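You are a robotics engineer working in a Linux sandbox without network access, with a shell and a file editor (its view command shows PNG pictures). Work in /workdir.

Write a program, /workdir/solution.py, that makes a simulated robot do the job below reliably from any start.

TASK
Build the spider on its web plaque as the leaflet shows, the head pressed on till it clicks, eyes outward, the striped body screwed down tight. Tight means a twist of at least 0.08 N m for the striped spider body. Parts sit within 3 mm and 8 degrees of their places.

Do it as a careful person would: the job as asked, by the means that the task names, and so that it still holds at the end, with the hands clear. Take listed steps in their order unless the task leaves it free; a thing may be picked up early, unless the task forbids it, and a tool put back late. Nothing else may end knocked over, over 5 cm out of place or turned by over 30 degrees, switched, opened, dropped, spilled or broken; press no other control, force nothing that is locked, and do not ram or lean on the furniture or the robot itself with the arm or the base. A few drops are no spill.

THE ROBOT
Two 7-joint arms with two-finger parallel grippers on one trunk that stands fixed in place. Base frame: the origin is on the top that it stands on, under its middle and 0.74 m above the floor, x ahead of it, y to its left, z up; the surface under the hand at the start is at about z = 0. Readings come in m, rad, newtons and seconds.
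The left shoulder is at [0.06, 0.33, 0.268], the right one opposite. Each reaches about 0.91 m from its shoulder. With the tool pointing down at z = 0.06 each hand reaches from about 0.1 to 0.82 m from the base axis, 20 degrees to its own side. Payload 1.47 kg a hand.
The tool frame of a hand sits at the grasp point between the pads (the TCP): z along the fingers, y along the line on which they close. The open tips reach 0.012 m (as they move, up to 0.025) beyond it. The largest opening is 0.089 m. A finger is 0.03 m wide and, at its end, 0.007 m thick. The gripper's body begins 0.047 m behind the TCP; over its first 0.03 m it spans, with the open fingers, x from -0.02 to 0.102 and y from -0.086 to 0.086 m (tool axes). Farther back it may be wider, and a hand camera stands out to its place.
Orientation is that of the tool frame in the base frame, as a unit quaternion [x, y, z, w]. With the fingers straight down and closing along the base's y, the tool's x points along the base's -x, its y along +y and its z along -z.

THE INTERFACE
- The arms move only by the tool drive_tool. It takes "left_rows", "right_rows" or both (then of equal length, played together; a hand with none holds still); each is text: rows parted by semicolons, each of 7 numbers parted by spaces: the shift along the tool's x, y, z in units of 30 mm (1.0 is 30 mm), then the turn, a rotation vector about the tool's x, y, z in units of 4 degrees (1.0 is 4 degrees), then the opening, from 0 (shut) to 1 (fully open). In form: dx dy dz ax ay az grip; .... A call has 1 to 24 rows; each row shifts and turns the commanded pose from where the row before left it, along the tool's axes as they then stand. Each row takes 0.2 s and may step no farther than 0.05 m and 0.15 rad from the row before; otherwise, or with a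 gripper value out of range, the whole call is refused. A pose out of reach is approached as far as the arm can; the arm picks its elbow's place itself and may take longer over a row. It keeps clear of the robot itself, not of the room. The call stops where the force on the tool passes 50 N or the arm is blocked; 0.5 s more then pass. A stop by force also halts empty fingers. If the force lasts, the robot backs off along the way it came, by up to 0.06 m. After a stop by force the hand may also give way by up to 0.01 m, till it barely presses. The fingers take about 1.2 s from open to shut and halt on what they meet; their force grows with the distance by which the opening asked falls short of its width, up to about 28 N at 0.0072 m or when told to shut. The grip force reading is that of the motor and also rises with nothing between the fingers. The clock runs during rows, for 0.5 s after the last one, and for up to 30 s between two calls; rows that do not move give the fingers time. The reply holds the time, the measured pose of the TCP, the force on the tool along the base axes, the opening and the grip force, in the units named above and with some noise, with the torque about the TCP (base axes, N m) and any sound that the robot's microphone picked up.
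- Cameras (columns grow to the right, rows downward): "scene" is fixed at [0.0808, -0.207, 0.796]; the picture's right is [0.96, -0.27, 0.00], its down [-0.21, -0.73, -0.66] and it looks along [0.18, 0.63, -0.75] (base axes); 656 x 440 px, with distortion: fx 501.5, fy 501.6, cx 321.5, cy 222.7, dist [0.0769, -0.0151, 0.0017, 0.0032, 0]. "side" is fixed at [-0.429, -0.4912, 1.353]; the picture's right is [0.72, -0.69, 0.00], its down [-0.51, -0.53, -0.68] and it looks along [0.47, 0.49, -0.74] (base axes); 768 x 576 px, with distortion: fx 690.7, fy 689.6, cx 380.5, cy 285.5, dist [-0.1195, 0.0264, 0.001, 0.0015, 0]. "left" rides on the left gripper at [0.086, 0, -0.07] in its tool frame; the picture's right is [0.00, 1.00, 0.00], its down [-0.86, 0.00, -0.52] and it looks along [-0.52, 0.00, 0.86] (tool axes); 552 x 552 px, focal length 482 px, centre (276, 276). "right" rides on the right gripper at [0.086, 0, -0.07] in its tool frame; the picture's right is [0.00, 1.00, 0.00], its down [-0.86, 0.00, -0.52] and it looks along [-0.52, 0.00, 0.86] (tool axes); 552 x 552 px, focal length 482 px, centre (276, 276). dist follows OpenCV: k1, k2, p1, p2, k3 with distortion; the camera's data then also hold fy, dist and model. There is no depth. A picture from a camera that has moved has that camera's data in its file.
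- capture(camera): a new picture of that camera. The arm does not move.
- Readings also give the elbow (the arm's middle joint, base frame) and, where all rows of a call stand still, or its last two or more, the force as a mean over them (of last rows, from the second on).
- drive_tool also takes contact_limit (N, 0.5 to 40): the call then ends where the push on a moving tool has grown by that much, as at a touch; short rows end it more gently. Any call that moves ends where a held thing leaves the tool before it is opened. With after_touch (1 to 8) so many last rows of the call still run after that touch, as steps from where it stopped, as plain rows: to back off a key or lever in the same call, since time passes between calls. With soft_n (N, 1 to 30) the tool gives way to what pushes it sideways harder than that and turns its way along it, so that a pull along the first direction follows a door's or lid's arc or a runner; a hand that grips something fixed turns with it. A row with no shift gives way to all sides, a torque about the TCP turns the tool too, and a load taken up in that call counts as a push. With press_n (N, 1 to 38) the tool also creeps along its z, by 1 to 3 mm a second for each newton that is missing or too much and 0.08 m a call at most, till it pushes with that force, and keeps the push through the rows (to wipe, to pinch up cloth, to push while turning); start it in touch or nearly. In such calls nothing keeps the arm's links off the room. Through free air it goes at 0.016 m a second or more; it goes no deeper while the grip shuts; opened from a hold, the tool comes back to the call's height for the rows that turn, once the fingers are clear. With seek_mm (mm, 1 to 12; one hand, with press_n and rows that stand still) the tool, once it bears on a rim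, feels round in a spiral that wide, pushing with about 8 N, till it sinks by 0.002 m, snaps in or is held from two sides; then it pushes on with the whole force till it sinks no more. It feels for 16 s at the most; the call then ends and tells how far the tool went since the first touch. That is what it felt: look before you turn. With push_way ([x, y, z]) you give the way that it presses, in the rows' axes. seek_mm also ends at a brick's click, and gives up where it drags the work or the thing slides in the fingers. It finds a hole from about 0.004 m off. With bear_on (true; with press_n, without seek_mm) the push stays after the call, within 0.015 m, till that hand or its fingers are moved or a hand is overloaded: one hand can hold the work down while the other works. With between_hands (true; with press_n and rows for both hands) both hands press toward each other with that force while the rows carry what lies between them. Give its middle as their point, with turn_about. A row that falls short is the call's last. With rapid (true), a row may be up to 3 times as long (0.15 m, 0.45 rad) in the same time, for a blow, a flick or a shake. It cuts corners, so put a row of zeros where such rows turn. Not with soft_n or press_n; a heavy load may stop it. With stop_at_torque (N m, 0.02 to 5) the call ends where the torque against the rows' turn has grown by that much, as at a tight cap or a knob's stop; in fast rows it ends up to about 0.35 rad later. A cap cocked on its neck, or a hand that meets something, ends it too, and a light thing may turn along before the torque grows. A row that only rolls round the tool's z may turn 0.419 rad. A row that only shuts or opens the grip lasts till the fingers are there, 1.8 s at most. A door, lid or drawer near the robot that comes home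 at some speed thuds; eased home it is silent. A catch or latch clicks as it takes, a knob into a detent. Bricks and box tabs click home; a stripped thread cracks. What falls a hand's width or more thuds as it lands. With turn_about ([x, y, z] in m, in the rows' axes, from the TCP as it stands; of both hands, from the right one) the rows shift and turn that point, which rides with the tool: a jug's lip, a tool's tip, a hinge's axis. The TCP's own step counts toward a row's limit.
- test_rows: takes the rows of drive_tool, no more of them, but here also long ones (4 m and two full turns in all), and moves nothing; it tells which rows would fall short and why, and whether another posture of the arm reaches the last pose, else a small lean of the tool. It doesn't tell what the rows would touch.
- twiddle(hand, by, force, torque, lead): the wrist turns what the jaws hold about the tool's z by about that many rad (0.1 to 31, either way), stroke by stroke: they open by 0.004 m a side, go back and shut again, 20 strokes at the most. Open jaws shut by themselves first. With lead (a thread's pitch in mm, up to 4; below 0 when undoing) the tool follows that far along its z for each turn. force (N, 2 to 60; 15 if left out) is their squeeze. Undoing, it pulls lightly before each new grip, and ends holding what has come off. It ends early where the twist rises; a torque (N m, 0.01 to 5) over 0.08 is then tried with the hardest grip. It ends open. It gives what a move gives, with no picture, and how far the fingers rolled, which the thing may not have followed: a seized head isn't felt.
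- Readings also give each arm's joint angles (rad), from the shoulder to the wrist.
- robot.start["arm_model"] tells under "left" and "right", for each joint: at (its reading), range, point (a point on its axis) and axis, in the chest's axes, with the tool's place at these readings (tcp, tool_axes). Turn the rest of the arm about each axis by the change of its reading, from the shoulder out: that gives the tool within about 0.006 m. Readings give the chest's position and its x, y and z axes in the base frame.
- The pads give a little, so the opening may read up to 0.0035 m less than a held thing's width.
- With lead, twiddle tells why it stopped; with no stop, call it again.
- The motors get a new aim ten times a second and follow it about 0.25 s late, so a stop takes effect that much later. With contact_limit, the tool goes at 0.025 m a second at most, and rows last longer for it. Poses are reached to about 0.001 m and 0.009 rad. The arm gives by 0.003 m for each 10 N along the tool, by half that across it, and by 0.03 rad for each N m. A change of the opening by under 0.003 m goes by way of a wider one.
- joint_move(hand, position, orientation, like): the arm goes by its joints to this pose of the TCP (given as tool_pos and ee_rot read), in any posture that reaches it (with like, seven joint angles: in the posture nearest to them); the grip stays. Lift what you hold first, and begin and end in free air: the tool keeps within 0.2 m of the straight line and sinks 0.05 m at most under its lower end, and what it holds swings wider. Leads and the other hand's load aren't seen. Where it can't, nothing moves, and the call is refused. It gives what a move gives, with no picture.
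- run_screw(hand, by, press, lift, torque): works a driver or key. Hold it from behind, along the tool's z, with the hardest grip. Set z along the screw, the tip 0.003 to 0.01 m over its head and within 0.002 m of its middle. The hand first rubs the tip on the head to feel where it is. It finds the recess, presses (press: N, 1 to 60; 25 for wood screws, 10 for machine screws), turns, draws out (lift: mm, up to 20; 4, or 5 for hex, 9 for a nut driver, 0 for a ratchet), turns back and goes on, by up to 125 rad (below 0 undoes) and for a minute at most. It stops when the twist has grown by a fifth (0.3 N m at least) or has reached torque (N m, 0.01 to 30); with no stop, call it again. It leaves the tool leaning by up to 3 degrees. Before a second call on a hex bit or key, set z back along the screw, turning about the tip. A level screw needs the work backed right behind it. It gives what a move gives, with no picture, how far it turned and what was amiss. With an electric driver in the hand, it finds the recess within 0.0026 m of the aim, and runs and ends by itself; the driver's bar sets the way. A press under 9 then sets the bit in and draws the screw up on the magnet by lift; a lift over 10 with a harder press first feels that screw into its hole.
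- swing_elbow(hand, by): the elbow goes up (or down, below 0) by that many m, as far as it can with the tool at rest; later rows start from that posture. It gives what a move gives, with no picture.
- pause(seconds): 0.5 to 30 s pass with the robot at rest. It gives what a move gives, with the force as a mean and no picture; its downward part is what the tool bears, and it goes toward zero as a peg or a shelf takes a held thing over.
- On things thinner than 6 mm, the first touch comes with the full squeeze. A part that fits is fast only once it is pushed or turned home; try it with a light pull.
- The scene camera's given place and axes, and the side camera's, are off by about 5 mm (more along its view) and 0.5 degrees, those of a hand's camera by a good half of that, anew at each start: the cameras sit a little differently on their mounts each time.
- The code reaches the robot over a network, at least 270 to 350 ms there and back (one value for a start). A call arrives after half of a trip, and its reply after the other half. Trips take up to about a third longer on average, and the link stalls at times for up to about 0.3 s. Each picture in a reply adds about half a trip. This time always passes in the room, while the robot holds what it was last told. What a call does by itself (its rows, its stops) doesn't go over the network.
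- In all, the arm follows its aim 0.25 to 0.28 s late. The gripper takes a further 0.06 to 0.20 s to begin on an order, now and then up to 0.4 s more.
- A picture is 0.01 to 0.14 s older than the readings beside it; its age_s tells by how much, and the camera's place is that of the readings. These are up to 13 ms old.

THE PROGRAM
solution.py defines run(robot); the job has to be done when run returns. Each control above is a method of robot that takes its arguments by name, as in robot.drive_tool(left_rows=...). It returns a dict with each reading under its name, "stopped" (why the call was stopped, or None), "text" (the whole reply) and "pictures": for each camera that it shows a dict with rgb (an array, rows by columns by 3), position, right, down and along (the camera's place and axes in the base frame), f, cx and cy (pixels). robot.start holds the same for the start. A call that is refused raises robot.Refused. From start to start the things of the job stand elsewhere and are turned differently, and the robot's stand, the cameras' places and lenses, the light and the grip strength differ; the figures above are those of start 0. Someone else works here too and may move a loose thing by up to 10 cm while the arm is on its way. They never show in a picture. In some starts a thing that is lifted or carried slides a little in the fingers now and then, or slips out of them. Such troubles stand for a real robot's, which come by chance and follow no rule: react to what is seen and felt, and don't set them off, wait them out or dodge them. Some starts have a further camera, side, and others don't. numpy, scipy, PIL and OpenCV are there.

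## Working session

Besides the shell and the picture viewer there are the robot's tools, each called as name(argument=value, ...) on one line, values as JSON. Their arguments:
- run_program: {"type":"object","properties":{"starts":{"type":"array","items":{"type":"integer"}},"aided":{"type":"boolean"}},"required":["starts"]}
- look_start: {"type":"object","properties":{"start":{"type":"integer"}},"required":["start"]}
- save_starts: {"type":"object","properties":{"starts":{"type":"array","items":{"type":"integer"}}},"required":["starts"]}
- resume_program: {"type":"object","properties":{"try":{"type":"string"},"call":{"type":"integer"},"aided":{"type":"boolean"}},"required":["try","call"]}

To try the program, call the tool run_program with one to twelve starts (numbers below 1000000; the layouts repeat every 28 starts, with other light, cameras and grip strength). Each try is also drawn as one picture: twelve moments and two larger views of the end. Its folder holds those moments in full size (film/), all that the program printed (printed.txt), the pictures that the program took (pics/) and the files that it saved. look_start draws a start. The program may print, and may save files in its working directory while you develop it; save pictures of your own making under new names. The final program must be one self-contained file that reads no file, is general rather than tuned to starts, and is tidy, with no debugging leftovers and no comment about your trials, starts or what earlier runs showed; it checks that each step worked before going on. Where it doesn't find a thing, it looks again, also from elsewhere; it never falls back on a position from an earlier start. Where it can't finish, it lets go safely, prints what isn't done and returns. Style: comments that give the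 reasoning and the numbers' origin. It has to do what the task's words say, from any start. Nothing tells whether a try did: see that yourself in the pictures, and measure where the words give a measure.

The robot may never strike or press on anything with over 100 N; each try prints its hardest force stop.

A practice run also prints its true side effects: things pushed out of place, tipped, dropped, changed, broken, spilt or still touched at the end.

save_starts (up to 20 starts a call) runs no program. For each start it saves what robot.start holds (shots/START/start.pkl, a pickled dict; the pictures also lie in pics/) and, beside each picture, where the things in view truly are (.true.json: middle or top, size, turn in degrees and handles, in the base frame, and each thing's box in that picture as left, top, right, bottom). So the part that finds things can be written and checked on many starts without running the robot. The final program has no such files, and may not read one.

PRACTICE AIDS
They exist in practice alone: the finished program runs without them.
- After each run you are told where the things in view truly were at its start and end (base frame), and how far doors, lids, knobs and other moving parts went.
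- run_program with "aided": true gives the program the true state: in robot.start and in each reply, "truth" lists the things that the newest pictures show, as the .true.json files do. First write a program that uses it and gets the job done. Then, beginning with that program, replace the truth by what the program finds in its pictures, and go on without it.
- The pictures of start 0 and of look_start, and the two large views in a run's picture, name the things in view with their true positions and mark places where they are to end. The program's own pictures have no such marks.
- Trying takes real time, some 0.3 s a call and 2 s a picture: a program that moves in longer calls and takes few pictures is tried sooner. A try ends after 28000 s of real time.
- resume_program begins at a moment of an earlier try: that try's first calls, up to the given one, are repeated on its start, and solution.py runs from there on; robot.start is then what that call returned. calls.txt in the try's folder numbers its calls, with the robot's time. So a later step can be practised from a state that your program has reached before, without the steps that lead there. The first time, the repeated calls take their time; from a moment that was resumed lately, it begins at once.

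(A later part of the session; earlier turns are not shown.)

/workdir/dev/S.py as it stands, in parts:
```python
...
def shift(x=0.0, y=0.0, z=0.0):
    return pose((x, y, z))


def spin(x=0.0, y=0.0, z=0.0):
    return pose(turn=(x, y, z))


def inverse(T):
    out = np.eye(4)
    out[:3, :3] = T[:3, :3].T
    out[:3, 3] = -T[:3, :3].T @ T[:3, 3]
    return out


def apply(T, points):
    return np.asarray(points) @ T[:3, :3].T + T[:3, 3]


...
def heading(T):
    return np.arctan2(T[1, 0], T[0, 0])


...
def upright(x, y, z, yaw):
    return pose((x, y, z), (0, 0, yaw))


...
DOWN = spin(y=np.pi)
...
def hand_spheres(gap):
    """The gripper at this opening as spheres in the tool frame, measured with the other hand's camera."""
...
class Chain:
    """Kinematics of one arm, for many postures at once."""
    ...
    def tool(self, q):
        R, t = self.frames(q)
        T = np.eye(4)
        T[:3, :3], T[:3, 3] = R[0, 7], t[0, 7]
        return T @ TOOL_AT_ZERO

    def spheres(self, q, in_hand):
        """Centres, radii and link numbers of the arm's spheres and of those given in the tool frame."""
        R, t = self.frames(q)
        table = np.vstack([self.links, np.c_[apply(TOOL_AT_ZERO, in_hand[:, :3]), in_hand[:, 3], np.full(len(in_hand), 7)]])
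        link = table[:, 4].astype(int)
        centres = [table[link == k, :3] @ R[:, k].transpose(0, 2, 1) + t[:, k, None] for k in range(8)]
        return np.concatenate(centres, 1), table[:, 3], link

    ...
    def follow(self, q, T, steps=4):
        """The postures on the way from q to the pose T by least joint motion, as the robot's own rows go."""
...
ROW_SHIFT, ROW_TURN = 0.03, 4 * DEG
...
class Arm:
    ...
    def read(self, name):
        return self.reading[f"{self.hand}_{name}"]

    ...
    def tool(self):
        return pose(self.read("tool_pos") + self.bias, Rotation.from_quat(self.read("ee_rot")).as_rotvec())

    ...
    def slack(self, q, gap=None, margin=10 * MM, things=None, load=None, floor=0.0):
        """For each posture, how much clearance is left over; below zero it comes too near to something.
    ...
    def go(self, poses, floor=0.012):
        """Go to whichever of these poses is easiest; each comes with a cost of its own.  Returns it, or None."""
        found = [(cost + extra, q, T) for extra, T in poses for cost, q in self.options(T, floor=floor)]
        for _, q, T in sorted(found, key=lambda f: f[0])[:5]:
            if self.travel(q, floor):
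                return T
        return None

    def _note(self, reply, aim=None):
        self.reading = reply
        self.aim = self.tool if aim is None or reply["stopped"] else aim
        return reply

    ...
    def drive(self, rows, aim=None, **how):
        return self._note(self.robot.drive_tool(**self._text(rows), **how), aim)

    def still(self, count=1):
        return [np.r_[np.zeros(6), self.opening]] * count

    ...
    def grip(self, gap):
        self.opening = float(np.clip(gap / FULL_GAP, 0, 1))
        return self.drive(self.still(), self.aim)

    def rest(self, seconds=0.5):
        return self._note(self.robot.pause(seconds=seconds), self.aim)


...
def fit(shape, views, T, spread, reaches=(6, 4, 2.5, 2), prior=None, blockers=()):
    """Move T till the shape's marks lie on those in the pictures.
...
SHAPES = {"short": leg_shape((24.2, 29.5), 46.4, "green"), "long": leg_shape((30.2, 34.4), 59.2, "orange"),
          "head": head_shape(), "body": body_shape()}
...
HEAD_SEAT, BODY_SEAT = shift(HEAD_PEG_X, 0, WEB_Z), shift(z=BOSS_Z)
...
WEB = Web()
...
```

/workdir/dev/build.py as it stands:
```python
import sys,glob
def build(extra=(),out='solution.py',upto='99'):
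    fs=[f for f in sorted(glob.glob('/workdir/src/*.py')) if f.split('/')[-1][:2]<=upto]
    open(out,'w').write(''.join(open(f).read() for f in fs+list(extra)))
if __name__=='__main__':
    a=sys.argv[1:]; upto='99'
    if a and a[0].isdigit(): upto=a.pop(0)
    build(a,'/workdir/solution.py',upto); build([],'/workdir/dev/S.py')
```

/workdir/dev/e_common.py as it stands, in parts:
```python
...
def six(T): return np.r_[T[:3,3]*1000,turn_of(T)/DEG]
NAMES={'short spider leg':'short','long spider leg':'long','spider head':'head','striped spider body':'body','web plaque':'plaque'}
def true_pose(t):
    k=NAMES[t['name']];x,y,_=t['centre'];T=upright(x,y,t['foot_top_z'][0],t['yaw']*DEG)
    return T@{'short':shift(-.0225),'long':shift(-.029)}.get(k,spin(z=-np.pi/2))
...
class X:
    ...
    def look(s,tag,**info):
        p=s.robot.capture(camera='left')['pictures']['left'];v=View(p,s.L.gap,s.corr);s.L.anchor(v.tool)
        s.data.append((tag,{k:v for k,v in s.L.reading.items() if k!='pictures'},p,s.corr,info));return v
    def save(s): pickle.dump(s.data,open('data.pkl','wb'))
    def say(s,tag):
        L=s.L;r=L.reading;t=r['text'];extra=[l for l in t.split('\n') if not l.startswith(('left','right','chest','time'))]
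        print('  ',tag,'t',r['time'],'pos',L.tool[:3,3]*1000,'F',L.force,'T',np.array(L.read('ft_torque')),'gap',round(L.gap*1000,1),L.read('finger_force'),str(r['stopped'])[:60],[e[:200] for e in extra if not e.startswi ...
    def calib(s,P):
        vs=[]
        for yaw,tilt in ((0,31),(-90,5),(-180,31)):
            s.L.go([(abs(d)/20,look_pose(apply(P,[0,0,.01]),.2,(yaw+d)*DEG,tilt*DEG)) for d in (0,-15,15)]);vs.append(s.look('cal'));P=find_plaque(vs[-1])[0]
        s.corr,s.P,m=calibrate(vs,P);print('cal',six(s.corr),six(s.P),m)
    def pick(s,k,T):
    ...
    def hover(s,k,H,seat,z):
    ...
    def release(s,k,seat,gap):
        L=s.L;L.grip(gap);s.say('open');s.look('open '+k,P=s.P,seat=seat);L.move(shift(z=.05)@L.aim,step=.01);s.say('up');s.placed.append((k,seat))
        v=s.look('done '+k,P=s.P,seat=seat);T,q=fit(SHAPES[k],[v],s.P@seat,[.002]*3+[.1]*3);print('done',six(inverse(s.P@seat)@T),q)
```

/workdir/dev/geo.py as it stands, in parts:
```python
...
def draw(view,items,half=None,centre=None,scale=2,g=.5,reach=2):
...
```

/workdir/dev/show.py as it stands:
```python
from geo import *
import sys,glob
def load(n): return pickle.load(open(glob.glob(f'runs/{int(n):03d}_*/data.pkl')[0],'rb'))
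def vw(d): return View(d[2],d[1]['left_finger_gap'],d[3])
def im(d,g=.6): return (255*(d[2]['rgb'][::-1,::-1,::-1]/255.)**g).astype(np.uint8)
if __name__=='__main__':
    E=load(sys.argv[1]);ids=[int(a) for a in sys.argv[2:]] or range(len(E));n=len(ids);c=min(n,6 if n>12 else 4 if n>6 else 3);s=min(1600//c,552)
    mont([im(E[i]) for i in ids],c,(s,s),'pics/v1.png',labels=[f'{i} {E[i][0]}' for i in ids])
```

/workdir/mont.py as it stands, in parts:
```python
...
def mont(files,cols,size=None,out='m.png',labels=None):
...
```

run_program(starts=[0], aided=true)

```text
start 0: the program ran to its end; ended at 182 s after 109 calls; force stops 0; side effects: spider long is still touched; picture: runs/010_start0/film.png
truly, at the start (base frame, m): web plaque middle [0.353, 0.33, 0.02], turned -86.0 degrees; long spider leg middle [0.482, 0.324, 0.021], turned -105.0 degrees; long spider leg middle [0.386, 0.577, 0.021], turned 167.0 degrees; long spider leg middle [0.295, 0.582, 0.021], turned -111.0 degrees; short spider leg middle [0.356, 0.052, 0.019], turned 77.0 degrees; short spider leg middle [0.216, 0.235, 0.019], turned 92.0 degrees; short spider leg middle [0.174, 0.352, 0.019], turned -37.0 degrees; short spider leg middle [0.363, 0.158, 0.023], turned 113.0 degrees; spider head middle [0.458, 0.562, 0.014], turned -79.0 degrees; striped spider body middle [0.459, 0.098, 0.021], turned 93.0 degrees; long leg holder middle [0.29, 0.484, 0.007], turned 90.0 degrees; spider leaflet middle [0.621, 0.343, 0.133], turned -90.0 degrees; flat skeleton foot middle [0.41, -0.07, 0.006], turned -93.0 degrees; shin bone middle [0.33, -0.07, 0.006], turned -76.0 degrees; short leg holder middle [0.32, 0.165, 0.007], turned -90.0 degrees; upper arm bone middle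 [0.41, -0.125, 0.006], turned -97.0 degrees
truly, at the end (base frame, m): web plaque middle [0.363, 0.322, 0.02], turned -83.0 degrees; long spider leg middle [0.411, 0.301, 0.042], turned -25.0 degrees; long spider leg middle [0.386, 0.577, 0.021], turned 167.0 degrees; long spider leg middle [0.131, 0.432, 0.021], turned 14.0 degrees; long spider leg middle [0.295, 0.582, 0.021], turned -111.0 degrees; short spider leg middle [0.356, 0.052, 0.019], turned 77.0 degrees; short spider leg middle [0.216, 0.235, 0.019], turned 92.0 degrees; short spider leg middle [0.174, 0.352, 0.019], turned -37.0 degrees; short spider leg middle [0.363, 0.158, 0.023], turned 113.0 degrees; spider head middle [0.458, 0.562, 0.014], turned -79.0 degrees; striped spider body middle [0.459, 0.098, 0.021], turned 93.0 degrees; short leg holder middle [0.32, 0.165, 0.007], turned -90.0 degrees; spider leaflet middle [0.621, 0.343, 0.133], turned -90.0 degrees; long leg holder middle [0.29, 0.484, 0.007], turned 90.0 degrees; coffin plaque middle [0.34, -0.26, 0.01], turned -90.0 degrees; flat skeleton foot middle [0.41, -0.07, 0.006], turned -93.0 degrees
 [-2.91  0.41  3.9  -0.44  9.75 -0.73]
plaque [-0.75  0.87  0.12  0.01  0.02 -0.02] 0.97 part vs seat [-2.16 -0.31  4.88 -0.67  1.61  0.21]
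===== seek (0, 0)
[-0.98 -0.68 13.96 -0.11  0.42  0.37]
[-0.6  -0.08 13.8  -0.09  0.31  0.37]
[ 1.05  0.3  15.18 -0.02  0.08  0.24]
   seek t 129.9 pos [415.12 303.64  64.29] F [ 0.7 -0.4  0.7] T [-0.01  0.08 -0.02] gap 13.4 27.6 stopped in row 3 (left hand): it sank and bears again, or is ['the left tool went since the first touch: [0.0014, 0.0005, -0.0128]']
[-0.88 -0.15  3.26 -0.74  3.01  1.88]
inhand [ 0.05 -0.   -0.03] [0.03 0.04 0.07] 0.88 vs nominal [-2.89  0.38  3.88 -0.4   9.78 -0.66]
plaque [-0.8   1.39 -0.07 -0.02 -0.02  0.42] 0.96 part vs seat [-2.01  0.2   3.29 -0.63  3.05  1.45]
===== seek (1.5, 0)
[ 1.74  0.41 14.71 -0.14 -0.29 -0.12]
[ 1.81  0.41 14.74  0.22  0.15 -0.09]
[ 1.93  0.29 14.72  0.1   0.12  0.01]
   seek t 142.3 pos [412.98 303.77  68.75] F [ 0.  -0.4  1.7] T [ 0.    0.08 -0.01] gap 13.4 28.2 stopped in row 3 (left hand): it sank and bears again, or is ['the left tool went since the first touch: [-0.0026, 0.0025, -0.0087]']
[-0.24 -0.43  5.54 -1.2  -1.23  0.93]
inhand [-0.48 -0.    0.46] [ 0.07 -4.33  0.02] 0.83 vs nominal [-1.01  0.37  1.81 -0.36  5.45 -0.63]
plaque [-0.93  0.82 -0.2  -0.01  0.01  0.22] 0.98 part vs seat [ 0.59  0.19  3.65 -1.02 -5.53  0.68]
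===== seek (0, 1.5)
[ 0.48  2.2  13.59 -0.12 -0.02  0.24]
[-0.53  1.14 14.3  -0.12 -0.03  0.1 ]
[-0.43  1.19 14.3  -0.12 -0.03  0.1 ]
   seek t 167.3 pos [416.67 301.01  60.73] F [-0.6  1.3  3.9] T [ 0.17  0.13 -0.1 ] gap 13.4 28.1 None ['the left tool went since the first touch: [-0.0015, -0.0003, -0.0022]']
[ 0.02 -2.44 -1.18 -0.22 -0.01  4.55]
inhand [-0.85  0.07  0.81] [0.84 4.52 0.92] 0.82 vs nominal [-4.15  0.48  5.42  0.55  9.97  0.24]
plaque [ 3.31  1.07 -0.01  0.02 -0.01  0.71] 0.93 part vs seat [-1.08 -0.01  1.97  0.64  4.58  4.72]
===== seek (-1.5, -1.5)
[-1.81 -0.07 13.63 -0.01 -0.06 -1.19]
[-1.5  -0.26 13.63 -0.01 -0.06 -1.19]
[-1.47 -2.52 14.7  -0.03  0.05 -1.19]
   seek t 179.4 pos [414.12 299.46  61.75] F [-0.3  0.4  0.5] T [0.02 0.02 0.04] gap 13.4 28.2 stopped in row 3 (left hand): it sank and bears again, or is ['the left tool went since the first touch: [0.0026, 0.0011, -0.0132]']
[-0.99  0.01  1.92  0.13  2.44 -0.81]
inhand [ 0.55 -0.09 -0.2 ] [ 0.45  0.56 -0.04] 0.83 vs nominal [-3.92  0.68  5.47  0.99 10.53  0.17]
plaque [-0.23  0.15  0.1  -0.    0.01  0.05] 0.97 part vs seat [-1.19  0.11  2.03  0.65  2.98 -0.99]
```

```bash
cd /workdir && head -92 runs/010_start0/printed.txt | cut -c1-300 | sed -e 's/vs nominal/vn/' -e 's/  */ /g'
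```

```text
cal [ 2.96 0.72 8.77 0.21 -0.17 0.4 ] [ 352.97 330.63 0. -0. -0. -176.89] 0.25491042513890916
go True
pre long [ 490.86 353.02 0.14 0. -0. -106.2 ] 0.9423564572471094
pre2 long [ 490.61 352.62 0.32 0.02 -0.01 -106.17] 0.9154471795804546
 down t 23.9 pos [480.71 318.98 52.06] F [-0.3 0.1 0.7] T [ 0. 0. -0.01] gap 35.1 0.0 None []
 shut t 25.6 pos [480.91 318.98 52.26] F [ 0.1 0.6 -0.6] T [-0.04 -0.01 -0.01] gap 13.4 27.9 None []
 lifted t 26.9 pos [478.61 318.18 102.66] F [ 0.2 -0.3 -0.8] T [-0.01 -0.01 -0.01] gap 13.4 27.7 None []
inhand [ 0.3 0.31 -0.06] [-1.3 0.13 0.22] 1.0 vn [ 0.36 -0.3 0.5 -0.96 0.19 0.15]
go True
inhand [-0.73 -0.01 0.43] [-0.09 -1.98 -0.31] 0.88 vn [ 0.84 -0.21 -0.1 -1.05 -1.79 -0.15]
plaque [ 0.04 -0.95 0.26 -0.05 0.01 -0.03] 0.97 part vs seat [ 0.84 -2.22 17.46 0.18 -1.99 -0.01]
inhand [-0.04 0.02 0.04] [-0.44 0.1 -0.23] 0.8 vn [ 0.73 -0.33 -0.01 -1.49 -1.69 -0.39]
plaque [ 0.09 0.32 0.04 -0.04 0. 0.03] 0.95 part vs seat [ 0.19 0.58 15.01 -0.31 0.52 -0.17]
settled [-0.37 -0.81 15.03 0.28 -0.1 0.37]
===== press (0, 0)
[ 0.84 -0.24 15.13 0.27 -0.1 -0.1 ]
[-0.19 -0.21 12.93 0.27 -0.1 -0.1 ]
[ 0.65 1.23 14.33 0.27 -0.1 -0.1 ]
 press t 56.5 pos [406.06 303.67 62.11] F [-0.1 -0.7 0.5] T [-0.02 0.02 0.04] gap 13.4 27.7 None []
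[-0.04 0.48 2.48 0.14 -0.02 0.01]
inhand [ 0.71 -0.1 -0.82] [-0.02 6.85 -0.51] 0.78 vn [-2.53 -0.05 2.92 -1.48 5.15 -0.99]
plaque [-0.28 -0.93 0.14 -0.03 0. 0.14] 0.96 part vs seat [-2.76 0.27 5.88 0.16 6.82 -0.75]
===== press (1, 0)
[ 0.22 -0.71 14.53 -0.3 0.11 0.19]
[ 1.17 -0.76 14.51 -0.21 0.25 0.2 ]
[ 1.15 -0.19 14.49 -0.33 0.23 0.33]
 press t 65.3 pos [405.4 305.8 75.32] F [-0.5 0.2 2.3] T [0.03 0.12 0.02] gap 13.4 28.3 None []
[ 1.11 0.46 14.47 -0.24 0.36 0.2 ]
inhand [ 0.78 0.05 -0.41] [-0.24 0.56 0. ] 0.81 vn [-2.1 -0.16 2.77 -1.71 5.72 -0.98]
plaque [ 0.42 -0.6 -0.01 -0.04 0.01 0.04] 0.98 part vs seat [ 2.33 0.22 14.41 -0.42 0.86 0.15]
===== press (0, 1)
[ 0.24 0.95 14.01 0.05 -0.37 -0.08]
[ 0.12 0.91 14.06 -0.09 -0.29 -0.08]
[ 0.1 1.01 14.07 0.02 -0.26 -0.08]
 press t 73.8 pos [402.49 307.42 75.58] F [-1.5 -0.3 3.4] T [-0.02 0.08 0.05] gap 13.4 28.4 None []
[ 0.06 0.93 13.91 0.05 -0.37 -0.19]
inhand [ 0.21 -0.01 -0.19] [0.4 0.65 0.2 ] 0.84 vn [-2.27 -0.03 2.94 -1.3 6.37 -0.82]
plaque [-0.1 0.02 -0.13 -0.04 -0.01 0.03] 0.98 part vs seat [-0.16 1.09 14.26 0.55 0.32 -0.03]
===== press (-1, 0)
[-2.33 0.23 13.06 -0.03 0.15 0.06]
[-0.64 0.41 14.26 -0.03 0.15 0.06]
[-0.72 0.37 14.06 -0.03 0.15 0.06]
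 press t 82.1 pos [403.17 306.73 64.19] F [-1.2 0.8 1.4] T [ 0.08 0.07 -0.01] gap 13.4 27.7 None []
[ 0.61 0.15 2.88 -0.08 0.37 0.06]
inhand [-0.22 -0.05 0.07] [ 0.17 1.37 -0.16] 0.86 vn [-3.2 0.14 3.85 -1.13 7.74 -1. ]
plaque [-2.05 1.02 0.08 -0.03 0. 0.34] 0.96 part vs seat [-2.61 0.31 3.52 0.21 1.73 -0.54]
===== press (0, -1.5)
[-1.58 -0.77 13.61 -0.01 -0.05 -0.02]
[ 0.64 -1.94 14.06 0.22 0.01 -0.11]
[ 0.29 -2.02 13.42 0.16 -0.25 -0.01]
 press t 90.9 pos [405.29 304.18 67.19] F [-1.6 -0.9 2.2] T [ 0.03 0.05 -0.01] gap 13.4 27.3 None []
[ 2.27 -1.54 5.44 0.08 -0.38 -0.01]
inhand [ 1.11 0.08 -0.69] [0.17 0.6 0.25] 0.89 vn [-2.51 0.16 3.38 -0.94 8.34 -0.76]
plaque [-3.29 3.34 -0.02 0. 0.02 -0.02] 0.97 part vs seat [-1.78 -0.18 4.74 0.4 0.16 0.14]
===== soft (0, 1)
[-0.76 1.58 12.48 0.07 0.07 -0.11]
[ 0.67 0.99 13.76 0.15 0.21 -0.11]
[-0.1 0.92 15.09 0.07 0.07 -0.11]
 soft t 100.2 pos [408.19 304.1 66.07] F [ 0. -0.1 2.6] T [0.05 0.09 0. ] gap 13.4 27.8 None []
[ 1.07 1.06 4.02 0.12 0.32 -0.11]
inhand [ 0.27 -0.03 -0.18] [ 0.19 0.36 -0.06] 0.88 vn [-2.46 0.28 3.39 -0.75 8.7 -0.84]
plaque [-3.34 0.62 -0.11 -0. -0. 0.52] 0.96 part vs seat [-1.69 -0.22 4.05 0.34 0.7 -0.71]
===== soft (1, 0)
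[-0.05 1.18 13.72 0.12 0.29 0.02]
[ 1.2 0.02 14. 0.38 0.23 -0.21]
[ 1.2 -0.28 13.94 0.25 0.32 -0.22]
 soft t 109.1 pos [410.82 303.44 69.56] F [ 0.1 -1. 0.1] T [ 0.03 0.01 -0.01] gap 13.4 28.0 None []
[ 1.12 0.08 7.32 0.29 0.09 -0.1 ]
inhand [-0.09 -0.01 0.02] [ 0.22 -0.44 0.09] 0.87 vn [-2.31 0.35 3.15 -0.52 8.27 -0.76]
plaque [-2.38 0.83 0.11 -0.01 0.01 0.11] 0.98 part vs seat [-1.55 -0.24 7.58 0.55 -0.32 -0.17]
===== soft (-1, -1)
[-0.95 -1.61 15.41 -0.09 0.12 -0.02]
[-0.7 -1.34 14.24 -0.05 -0. -0.16]
[-1.44 -0.95 13.83 -0.18 -0.02 0.08]
 soft t 117.9 pos [412.33 303.72 66.73] F [0.5 0.6 1.3] T [ 0.04 0.09 -0.05] gap 13.4 28.2 None []
[-0.33 -0.82 4.38 -0.8 0.07 0.15]
inhand [ 0.18 0.02 -0.13] [0.07 1.48 0.05] 0.88 vn [-2.91 0.41 3.9 -0.44 9.75 -0.73]
plaque [-0.75 0.87 0.12 0.01 0.02 -0.02] 0.97 part vs seat [-2.16 -0.31 4.88 -0.67 1.61 0.21]
===== seek (0, 0)
[-0.98 -0.68 13.96 -0.11 0.42 0.37]
[-0.6 -0.08 13.8 -0.09 0.31 0.37]
[ 1.05 0.3 15.18 -0.02 0.08 0.24]
 seek t 129.9 pos [415.12 303.64 64.29] F [ 0.7 -0.4 0.7] T [-0.01 0.08 -0.02] gap 13.4 27.6 stopped in row 3 (left hand): it sank and bears again, or is ['the left tool went since the first touch: [0.0014, 0.0005, -0.0128]']
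[-0.88 -0.15 3.26 -0.74 3.01 1.88]
inhand [ 0.05 -0. -0.03] [0.03 0.04 0.07] 0.88 vn [-2.89 0.38 3.88 -0.4 9.78 -0.66]
plaque [-0.8 1.39 -0.07 -0.02 -0.02 0.42] 0.96 part vs seat [-2.01 0.2 3.29 -0.63 3.05 1.45]
===== seek (1.5, 0)
[ 1.74 0.41 14.71 -0.14 -0.29 -0.12]
[ 1.81 0.41 14.74 0.22 0.15 -0.09]
[ 1.93 0.29 14.72 0.1 0.12 0.01]
 seek t 142.3 pos [412.98 303.77 68.75] F [ 0. -0.4 1.7] T [ 0. 0.08 -0.01] gap 13.4 28.2 stopped in row 3 (left hand): it sank and bears again, or is ['the left tool went since the first touch: [-0.0026, 0.0025, -0.0087]']
[-0.24 -0.43 5.54 -1.2 -1.23 0.93]
```

```bash
cd /workdir && cat > dev/t3.py <<'E'
from show import *
E=load(10);out=[]
for i in (5,7,8,9,10,11,15,18):
    d=E[i];v=vw(d);H=d[4]['H'];sh=SHAPES['long']
    T,q=fit(sh,[v],v.tool@H,[.002,.001,.002,.02,.1,.02])
    out.append(draw(v,[(sh,T)],115,centre=apply(T,[.012,0,.018]),g=.45)[:,70:-70])
mont(out,4,None,'pics/v1.png',labels=(5,7,8,9,10,11,15,18))
E
python3 dev/t3.py
```

```text
(no output)
```

View /workdir/pics/v1.png

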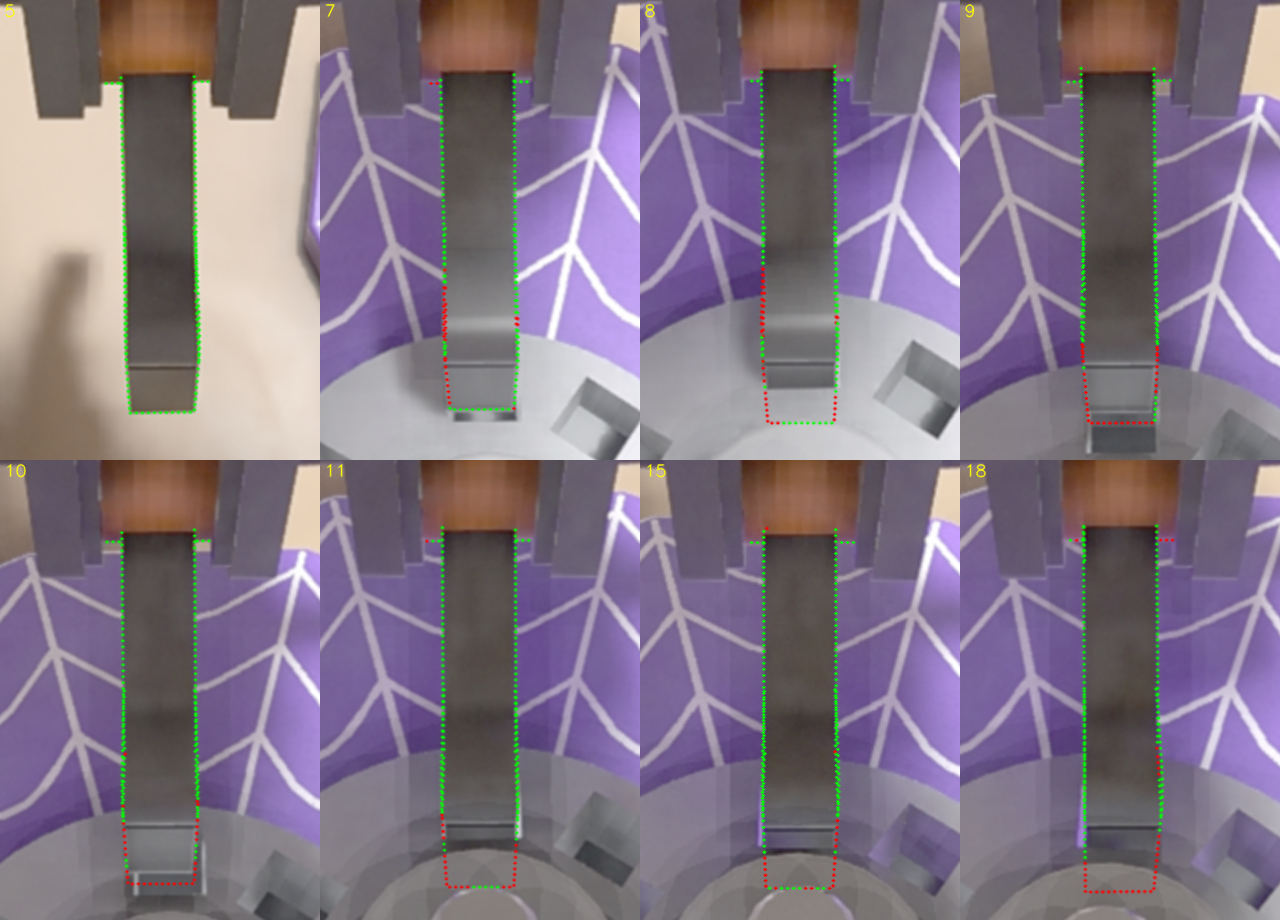

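```bash
cd /workdir
cat > dev/e1.py <<'E'
def run(robot):
    x=X(robot,.645,.52);L=x.L
    tr=[t for t in robot.start['truth'] if t['name'] in NAMES]
    x.room.things=np.array([t['centre']+[.015] for t in tr])
    x.R.go([(0,shift(.3,-.33,.33)@DOWN)])
    get=lambda k:[true_pose(t) for t in tr if NAMES[t['name']]==k]
    try:
        x.calib(get('plaque')[0]);x.room.things=np.zeros((0,4))
        k='body';T=get(k)[0];T=upright(*T[:3,3],0)
        H=x.pick(k,T);seat=BODY_SEAT@spin(z=-heading(x.P)+np.pi/2);H=x.hover(k,H,seat,.013)
        rel=lambda:six(inverse(x.P@BODY_SEAT)@L.tool@H)
        def plaque():
            v=x.look('screw');P,q=fit(WEB,[v],x.P,[.003,.003,.001,.003,.003,.1],(9,6,4,2),blockers=[(SHAPES[k],v.tool@H)]);print('plaque',six(inverse(x.P)@P),round(q,2),rel());x.P=P
        L.drive(L.still(8),press_n=3);x.say('press');plaque()
        for i in range(8):
            L._note(robot.twiddle(hand='left',by=2*np.pi,force=15,lead=2));print(L.reading['text'] if i==0 else '');x.say('twiddle');plaque()
            if L.reading['stopped']: break
        L.grip(0);x.say('shut')
        L.drive(L.still(5),press_n=15);x.say('press')
        for i in range(3):
            L.drive([np.r_[0,0,0,0,0,.5,0]]*10,press_n=15,stop_at_torque=.25);x.say('turn');plaque()
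            if L.reading['stopped']: break
        L.rest();x.say('rest')
        x.release(k,BODY_SEAT,.064)
    finally: x.save()
E
python3 dev/build.py dev/e_common.py dev/e1.py
```

```text
(no output)
```

run_program(starts=[0], aided=true)

```text
start 0: the program ran to its end; ended at 109 s after 48 calls; force stops 0; side effects: spider long holder was pushed out of place; pressed on wallx- with the arm or base; picture: runs/011_start0/film.png
truly, at the start (base frame, m): web plaque middle [0.353, 0.33, 0.02], turned -86.0 degrees; long spider leg middle [0.482, 0.324, 0.021], turned -105.0 degrees; long spider leg middle [0.386, 0.577, 0.021], turned 167.0 degrees; long spider leg middle [0.295, 0.582, 0.021], turned -111.0 degrees; short spider leg middle [0.356, 0.052, 0.019], turned 77.0 degrees; short spider leg middle [0.216, 0.235, 0.019], turned 92.0 degrees; short spider leg middle [0.174, 0.352, 0.019], turned -37.0 degrees; short spider leg middle [0.363, 0.158, 0.023], turned 113.0 degrees; spider head middle [0.458, 0.562, 0.014], turned -79.0 degrees; striped spider body middle [0.459, 0.098, 0.021], turned 93.0 degrees; long leg holder middle [0.29, 0.484, 0.007], turned 90.0 degrees; spider leaflet middle [0.621, 0.343, 0.133], turned -90.0 degrees; flat skeleton foot middle [0.41, -0.07, 0.006], turned -93.0 degrees; shin bone middle [0.33, -0.07, 0.006], turned -76.0 degrees; short leg holder middle [0.32, 0.165, 0.007], turned -90.0 degrees; upper arm bone middle [0.41, -0.125, 0.006], turned -97.0 degrees
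truly, at the end (base frame, m): web plaque middle [0.323, 0.455, 0.02], turned -55.0 degrees; long spider leg middle [0.482, 0.324, 0.021], turned -105.0 degrees; long spider leg middle [0.386, 0.577, 0.021], turned 167.0 degrees; long spider leg middle [0.131, 0.432, 0.021], turned 14.0 degrees; long spider leg middle [0.276, 0.622, 0.006], turned 159.0 degrees; short spider leg middle [0.356, 0.052, 0.019], turned 77.0 degrees; short spider leg middle [0.216, 0.235, 0.019], turned 92.0 degrees; short spider leg middle [0.174, 0.352, 0.019], turned -37.0 degrees; short spider leg middle [0.363, 0.158, 0.023], turned 113.0 degrees; spider head middle [0.458, 0.562, 0.014], turned -79.0 degrees; striped spider body middle [0.323, 0.455, 0.053], turned 31.0 degrees; long leg holder middle [0.233, 0.557, 0.007], turned 120.0 degrees; short leg holder middle [0.32, 0.165, 0.007], turned -90.0 degrees; coffin plaque middle [0.34, -0.26, 0.01], turned -90.0 degrees; spider leaflet middle [0.621, 0.343, 0.133], turned -90.0 degrees; flat skeleton hand middle [0.33, -0.125, 0.006], turned -96.0 degrees
.1
right_joint angles: [0.637, -0.916, -0.372, 2.398, -0.293, 1.623, -2.752]
right_elbow: [-0.0896, -0.4633, 0.4844]
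chest position: [0.0001, -0.0001, 0.2682]
chest axes: [[1.0, 0.0, 0.0], [0.0, 1.0, 0.0], [0.0, 0.0, 1.0]]
fingers rolled: 6.283
strokes: 4
   twiddle t 80.3 pos [353.13 329.23  71.93] F [-0.6 -0.8 -0.4] T [ 0.02 -0.03 -0.01] gap 66.9 0.1 None ['fingers rolled: 6.283', 'strokes: 4']
plaque [ 0.5  -0.15 -0.13 -0.02 -0.01 -0.12] 0.91 [  0.59   0.6    5.21   0.26   0.04 -92.98]

   twiddle t 95.6 pos [355.66 344.16  69.7 ] F [-0.3  0.3  0.7] T [-0.02  0.06 -0.01] gap 67.5 0.1 the arm was blocked (forearm on something outside); the comm ['the left forearm leant on something, up to 1126 N', 'hardest press of base, trunk or arm so far: 1124 N', 'stops so far: 1', 'fingers rolled: 1.92', 'strokes: 2']
plaque [ 1.67 -0.5   1.55  0.03 -0.01 -1.71] 0.1 [ -3.3  -15.3    3.28  -0.4    2.52 138.31]
   shut t 98.6 pos [355.86 343.45  70.93] F [ 0.2 -0.1  0.9] T [0.02 0.08 0.  ] gap 53.3 26.7 None ['the left forearm leant on something, up to 1323 N', 'hardest press of base, trunk or arm so far: 1323 N', 'stops so far: 1']
   press t 100.5 pos [358.26 343.75  70.53] F [ 0.5  2.4 19.9] T [-0.01 -0.15 -0.02] gap 53.3 27.2 None ['the left forearm leant on something, up to 1330 N', 'hardest press of base, trunk or arm so far: 1329 N', 'stops so far: 1']
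   turn t 102.2 pos [318.96 450.05  65.93] F [-1.3 -2.6  4. ] T [-0.49  0.4   0.  ] gap 53.9 28.2 stopped in row 5 (left hand): the arm was blocked (forearm o ['the left forearm leant on something, up to 1280 N', 'hardest press of base, trunk or arm so far: 1329 N', 'stops so far: 2']
plaque [0. 0. 0. 0. 0. 0.] 0.0 [  36.35 -134.96   -0.02  -21.08   26.65  134.7 ]
   rest t 104.6 pos [312.96 449.27  62.45] F [4.4 3.4 4.8] T [-0.31  0.12  0.01] gap 53.9 28.1 None ['the left forearm leant on something, up to 1021 N', 'hardest press of base, trunk or arm so far: 1329 N', 'stops so far: 2']
   open t 106.3 pos [310.96 448.87  62.05] F [ 0.4 -0.8  0.2] T [ 0.   -0.02  0.04] gap 63.6 0.1 None ['the left forearm leant on something, up to 939 N', 'hardest press of base, trunk or arm so far: 1329 N', 'stops so far: 2']
   up t 108.5 pos [305.94 486.06  97.2 ] F [0.2 0.2 0.2] T [ 0.03  0.01 -0.02] gap 63.6 0.1 stopped in row 5 (left hand): the arm was blocked (forearm o ['the left forearm leant on something, up to 841 N', 'hardest press of base, trunk or arm so far: 1329 N', 'stops so far: 3']
done [0. 0. 0. 0. 0. 0.] 0.0
```

```bash
cd /workdir && head -62 runs/011_start0/printed.txt | grep -v '^right\|^chest' | cut -c1-400 | sed -e 's/vs nominal/vn/' -e 's/  */ /g'
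```

```text
cal [ 2.9 0.46 8.86 0.14 -0.14 0.4 ] [ 353.07 330.66 0. -0. -0. -176.89] 0.20818444827668478
go True
pre body [458.89 99.13 0.94 0. -0.2 1.27] 0.8145546357684358
pre2 body [458.87 99.23 1. 0.03 -0.17 0.81] 0.8183285558119778
 down t 28.4 pos [458.86 99.09 37.69] F [ 0. -0.3 0.8] T [-0.02 0. 0.04] gap 80.1 0.0 None []
 shut t 30.8 pos [458.86 98.99 37.19] F [-1. 0.5 1. ] T [-0.01 0.03 -0.01] gap 54.0 26.8 None []
 lifted t 32.1 pos [459.56 98.59 85.49] F [-0.2 -0.7 0.2] T [-0.01 0.01 0.01] gap 54.0 27.2 None []
inhand [ 0.3 -0.08 -0.12] [ 0.28 0.21 -0.03] 0.86 vn [ 0.03 0.41 0.19 0.54 0.38 -0.02]
go True
inhand [-0.06 0.04 0.09] [ 0.1 -0.08 -0.05] 0.88 vn [ 0. 0.48 0.28 0.64 0.3 -0.07]
plaque [ 0.49 0.15 0.22 -0.02 -0.03 -0.01] 0.93 part vs seat [ 0.42 -0.69 17.13 0.11 -0.32 0.09]
inhand [ 0.01 0.01 -0.02] [0.02 0.01 0.03] 0.88 vn [ 0.01 0.5 0.27 0.66 0.31 -0.04]
plaque [-0.2 0.21 0.03 -0.01 -0.01 -0.01] 0.95 part vs seat [ 0.52 -0.01 12.78 0.1 -0.29 0.13]
settled [-0.22 -0.14 12.88 -0.11 0.1 -0.18]
 press t 49.5 pos [353.01 329.57 71.86] F [-1.8 0.1 5.1] T [0.02 0.18 0. ] gap 54.0 27.6 None []
plaque [-0.41 0.08 0. -0.01 0. 0.02] 0.92 [ -0.29 0.54 5.45 0.12 -0.09 -93.12]
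time: 80.3
left_tool_pos: [0.3526, 0.3288, 0.0717]
left_ee_rot: [0.708, -0.706, 0.002, -0.004]
left_force: [-0.6, -0.8, -0.4]
left_mean force: [-0.04, 0.27, 0.07]
left_ft_torque: [0.02, -0.03, -0.01]
left_finger_gap: 0.0669
left_finger_force: 0.1
left_joint angles: [0.469, -0.337, -0.527, 2.859, -0.305, 0.59, -1.347]
left_elbow: [0.0256, 0.3783, 0.56]
fingers rolled: 6.283
strokes: 4
 twiddle t 80.3 pos [353.13 329.23 71.93] F [-0.6 -0.8 -0.4] T [ 0.02 -0.03 -0.01] gap 66.9 0.1 None ['fingers rolled: 6.283', 'strokes: 4']
plaque [ 0.5 -0.15 -0.13 -0.02 -0.01 -0.12] 0.91 [ 0.59 0.6 5.21 0.26 0.04 -92.98]

 twiddle t 95.6 pos [355.66 344.16 69.7 ] F [-0.3 0.3 0.7] T [-0.02 0.06 -0.01] gap 67.5 0.1 the arm was blocked (forearm on something outside); the comm ['the left forearm leant on something, up to 1126 N', 'hardest press of base, trunk or arm so far: 1124 N', 'stops so far: 1', 'fingers rolled: 1.92', 'strokes: 2']
plaque [ 1.67 -0.5 1.55 0.03 -0.01 -1.71] 0.1 [ -3.3 -15.3 3.28 -0.4 2.52 138.31]
 shut t 98.6 pos [355.86 343.45 70.93] F [ 0.2 -0.1 0.9] T [0.02 0.08 0. ] gap 53.3 26.7 None ['the left forearm leant on something, up to 1323 N', 'hardest press of base, trunk or arm so far: 1323 N', 'stops so far: 1']
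 press t 100.5 pos [358.26 343.75 70.53] F [ 0.5 2.4 19.9] T [-0.01 -0.15 -0.02] gap 53.3 27.2 None ['the left forearm leant on something, up to 1330 N', 'hardest press of base, trunk or arm so far: 1329 N', 'stops so far: 1']
 turn t 102.2 pos [318.96 450.05 65.93] F [-1.3 -2.6 4. ] T [-0.49 0.4 0. ] gap 53.9 28.2 stopped in row 5 (left hand): the arm was blocked (forearm o ['the left forearm leant on something, up to 1280 N', 'hardest press of base, trunk or arm so far: 1329 N', 'stops so far: 2']
plaque [0. 0. 0. 0. 0. 0.] 0.0 [ 36.35 -134.96 -0.02 -21.08 26.65 134.7 ]
 rest t 104.6 pos [312.96 449.27 62.45] F [4.4 3.4 4.8] T [-0.31 0.12 0.01] gap 53.9 28.1 None ['the left forearm leant on something, up to 1021 N', 'hardest press of base, trunk or arm so far: 1329 N', 'stops so far: 2']
 open t 106.3 pos [310.96 448.87 62.05] F [ 0.4 -0.8 0.2] T [ 0. -0.02 0.04] gap 63.6 0.1 None ['the left forearm leant on something, up to 939 N', 'hardest press of base, trunk or arm so far: 1329 N', 'stops so far: 2']
 up t 108.5 pos [305.94 486.06 97.2 ] F [0.2 0.2 0.2] T [ 0.03 0.01 -0.02] gap 63.6 0.1 stopped in row 5 (left hand): the arm was blocked (forearm o ['the left forearm leant on something, up to 841 N', 'hardest press of base, trunk or arm so far: 1329 N', 'stops so far: 3']
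done [0. 0. 0. 0. 0. 0.] 0.0
```

View /workdir/runs/011_start0/film.png

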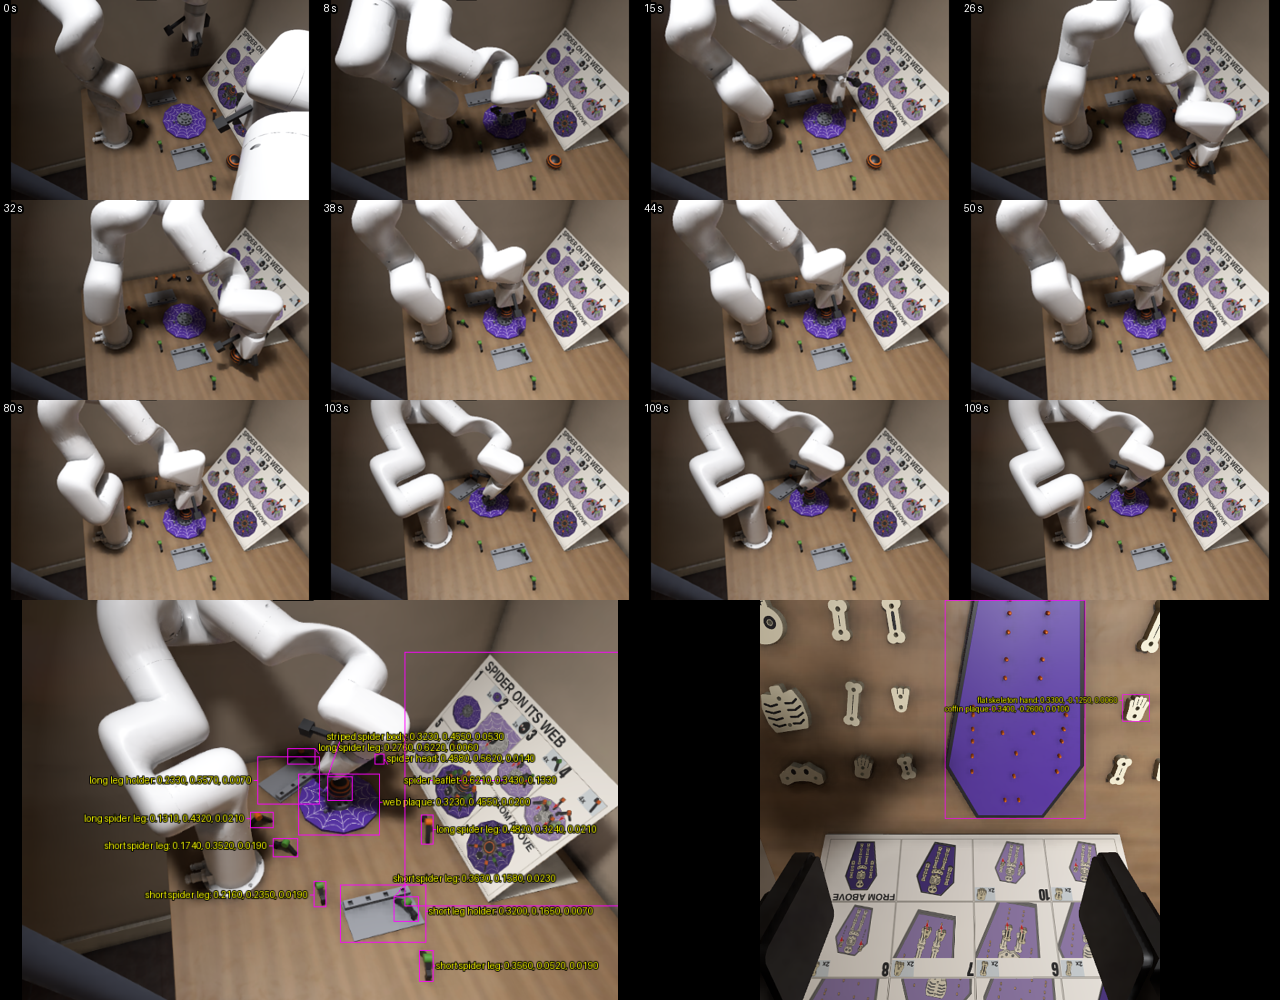

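```bash
cd /workdir && cat > dev/t3.py <<'E'
from show import *
E=load(11);c=Chain('left')
for d in E[6:]:
    r=d[1];q=np.array(r['left_joint angles']);ce,ra,li=c.spheres(q,hand_spheres(.06));print(d[0],q,r['left_elbow'],'ymax',(ce[0,:,1]+ra).max().round(3),'xmin',(ce[0,:,0]-ra)[li>1].min().round(3),[l for l in r['text'].split('\n') if 'allow' in l])
print(E[10][1]['text'][-900:])
E
python3 dev/t3.py; tail -12 runs/011_start0/calls.txt | cut -c1-200
```

```text
hover body [-0.   -0.34  0.01  2.85 -0.01  0.62 -1.55] [0.0113, 0.3292, 0.5617] ymax 0.453 xmin -0.049 ["left joints allow a turn about the tool's z of: [2.269, -5.411]"]
hover body [-0.   -0.33  0.01  2.86 -0.01  0.6  -1.55] [0.0141, 0.3296, 0.5641] ymax 0.454 xmin -0.047 ["left joints allow a turn about the tool's z of: [2.269, -5.411]"]
screw [ 0.   -0.3   0.    2.87 -0.01  0.56 -1.56] [0.0205, 0.329, 0.5641] ymax 0.454 xmin -0.041 ["left joints allow a turn about the tool's z of: [2.269, -5.411]"]
screw [ 0.47 -0.34 -0.53  2.86 -0.3   0.59 -1.35] [0.0256, 0.3783, 0.56] ymax 0.501 xmin -0.053 []
screw [ 1.18 -0.9  -1.33  2.76 -1.1   1.05 -3.06] [0.0246, 0.5546, 0.4596] ymax 0.65 xmin -0.091 []
screw [ 1.2  -0.9  -1.37  2.74 -1.3   1.44 -3.05] [0.0258, 0.5552, 0.4609] ymax 0.651 xmin -0.09 ["left joints allow a turn about the tool's z of: [0.0, -6.283]"]
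open body [ 1.19 -0.89 -1.35  2.75 -1.29  1.45 -3.07] [0.0253, 0.5562, 0.4623] ymax 0.65 xmin -0.09 ["left joints allow a turn about the tool's z of: [0.0, -6.283]"]
done body [ 1.17 -0.9  -1.27  2.72 -1.29  1.64 -3.06] [0.0192, 0.5525, 0.4587] ymax 0.649 xmin -0.091 ["left joints allow a turn about the tool's z of: [0.0, -6.283]"]
ce: [-0.3, 0.3, 0.7]
left_ft_torque: [-0.02, 0.06, -0.01]
left_finger_gap: 0.0675
left_finger_force: 0.1
left_joint angles: [1.178, -0.897, -1.328, 2.761, -1.1, 1.047, -3.058]
left_elbow: [0.0246, 0.5546, 0.4596]
right_tool_pos: [0.301, -0.3302, 0.329]
right_ee_rot: [0.0, 1.0, 0.0, -0.002]
right_force: [-0.2, -0.7, 0.0]
right_ft_torque: [0.03, -0.01, -0.01]
right_finger_gap: 0.0888
right_finger_force: 0.1
right_joint angles: [0.639, -0.913, -0.37, 2.396, -0.293, 1.623, -2.751]
right_elbow: [-0.0906, -0.4665, 0.4841]
the left forearm leant on something, up to 1126 N
chest position: [0.0006, -0.0009, 0.268]
chest axes: [[1.0, -0.0002, -0.0022], [0.0002, 1.0, 0.0022], [0.0022, -0.0022, 1.0]]
hardest press of base, trunk or arm so far: 1124 N
stops so far: 1
stopped: the arm was blocked (forearm on something outside); the commanded pose is now the measured one
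fingers rolled: 1.92
strokes: 2
37 80.7 s capture
38 95.6 s twiddle
39 95.9 s capture
40 98.6 s drive_tool
41 100.5 s drive_tool
42 102.2 s drive_tool
43 103.1 s capture
44 104.6 s pause
45 106.3 s drive_tool
46 106.7 s capture
47 108.5 s drive_tool
48 108.9 s capture
```

```bash
cd /workdir
cat > dev/e1.py <<'E'
def run(robot):
    x=X(robot,.645,.52);L=x.L
    tr=[t for t in robot.start['truth'] if t['name'] in NAMES]
    x.room.things=np.array([t['centre']+[.015] for t in tr])
    x.R.go([(0,shift(.3,-.33,.33)@DOWN)])
    get=lambda k:[true_pose(t) for t in tr if NAMES[t['name']]==k]
    try:
        x.calib(get('plaque')[0]);x.room.things=np.zeros((0,4))
        k='body';T=get(k)[0];T=upright(*T[:3,3],0)
        H=x.pick(k,T);seat=BODY_SEAT@spin(z=-heading(x.P)-np.pi/2+.4);H=x.hover(k,H,seat,.013)
        rel=lambda:six(inverse(x.P@BODY_SEAT)@L.tool@H)
        def plaque():
            v=x.look('screw');P,q=fit(WEB,[v],x.P,[.003,.003,.001,.003,.003,.1],(12,9,6,4,2),blockers=[(SHAPES[k],v.tool@H)]);x.P,O=P,x.P
            B,qb=fit(SHAPES[k],[v],v.tool@H,[.003]*3+[.01]*3)
            print('plaque',six(inverse(O)@P),round(q,2),'tool',rel(),'body',six(inverse(P@BODY_SEAT)@B)[:3],round(qb,2),'q',L.q,L.read('elbow'))
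        L.drive(L.still(8),press_n=3);x.say('press');plaque();q0=L.q;T0=L.tool;done=False
        for i in range(8):
            for j in range(2):
                pred=L.chain.follow(L.q,L.chain.tool(L.q)@spin(z=1.1))[-1]
                L.drive([np.r_[0,0,.002*.11/6.28/.03,0,0,.11/ROW_TURN,0]]*10,press_n=4,stop_at_torque=.08);x.say('turn');print('pred',pred);plaque()
                if L.reading['stopped'] or L.slack(L.q,load=np.zeros((0,4)))[0]<0: done=True;break
            if done: break
            L.grip(.064);T=T0.copy();T[:3,3]=apply(x.P,[0,0,0])*[1,1,0]+[0,0,L.tool[2,3]]
            L._note(robot.joint_move(hand='left',position=(T[:3,3]-L.bias).tolist(),orientation=Rotation.from_matrix(T[:3,:3]).as_quat().tolist(),like=q0.tolist()),T);x.say('back');plaque()
            L.grip(0);x.say('shut')
        L.drive(L.still(5),press_n=20);x.say('press')
        for i in range(14):
            L.drive([np.r_[0,0,0,0,0,.015/ROW_TURN,0]]*2+L.still(2),press_n=20);x.say('turn');print(rel())
            if i%4==3: plaque()
            if abs(L.read('ft_torque')[2])>.5: break
        plaque();x.release(k,BODY_SEAT,.064)
    finally: x.save()
E
python3 dev/build.py dev/e_common.py dev/e1.py
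```

```text
(no output)
```

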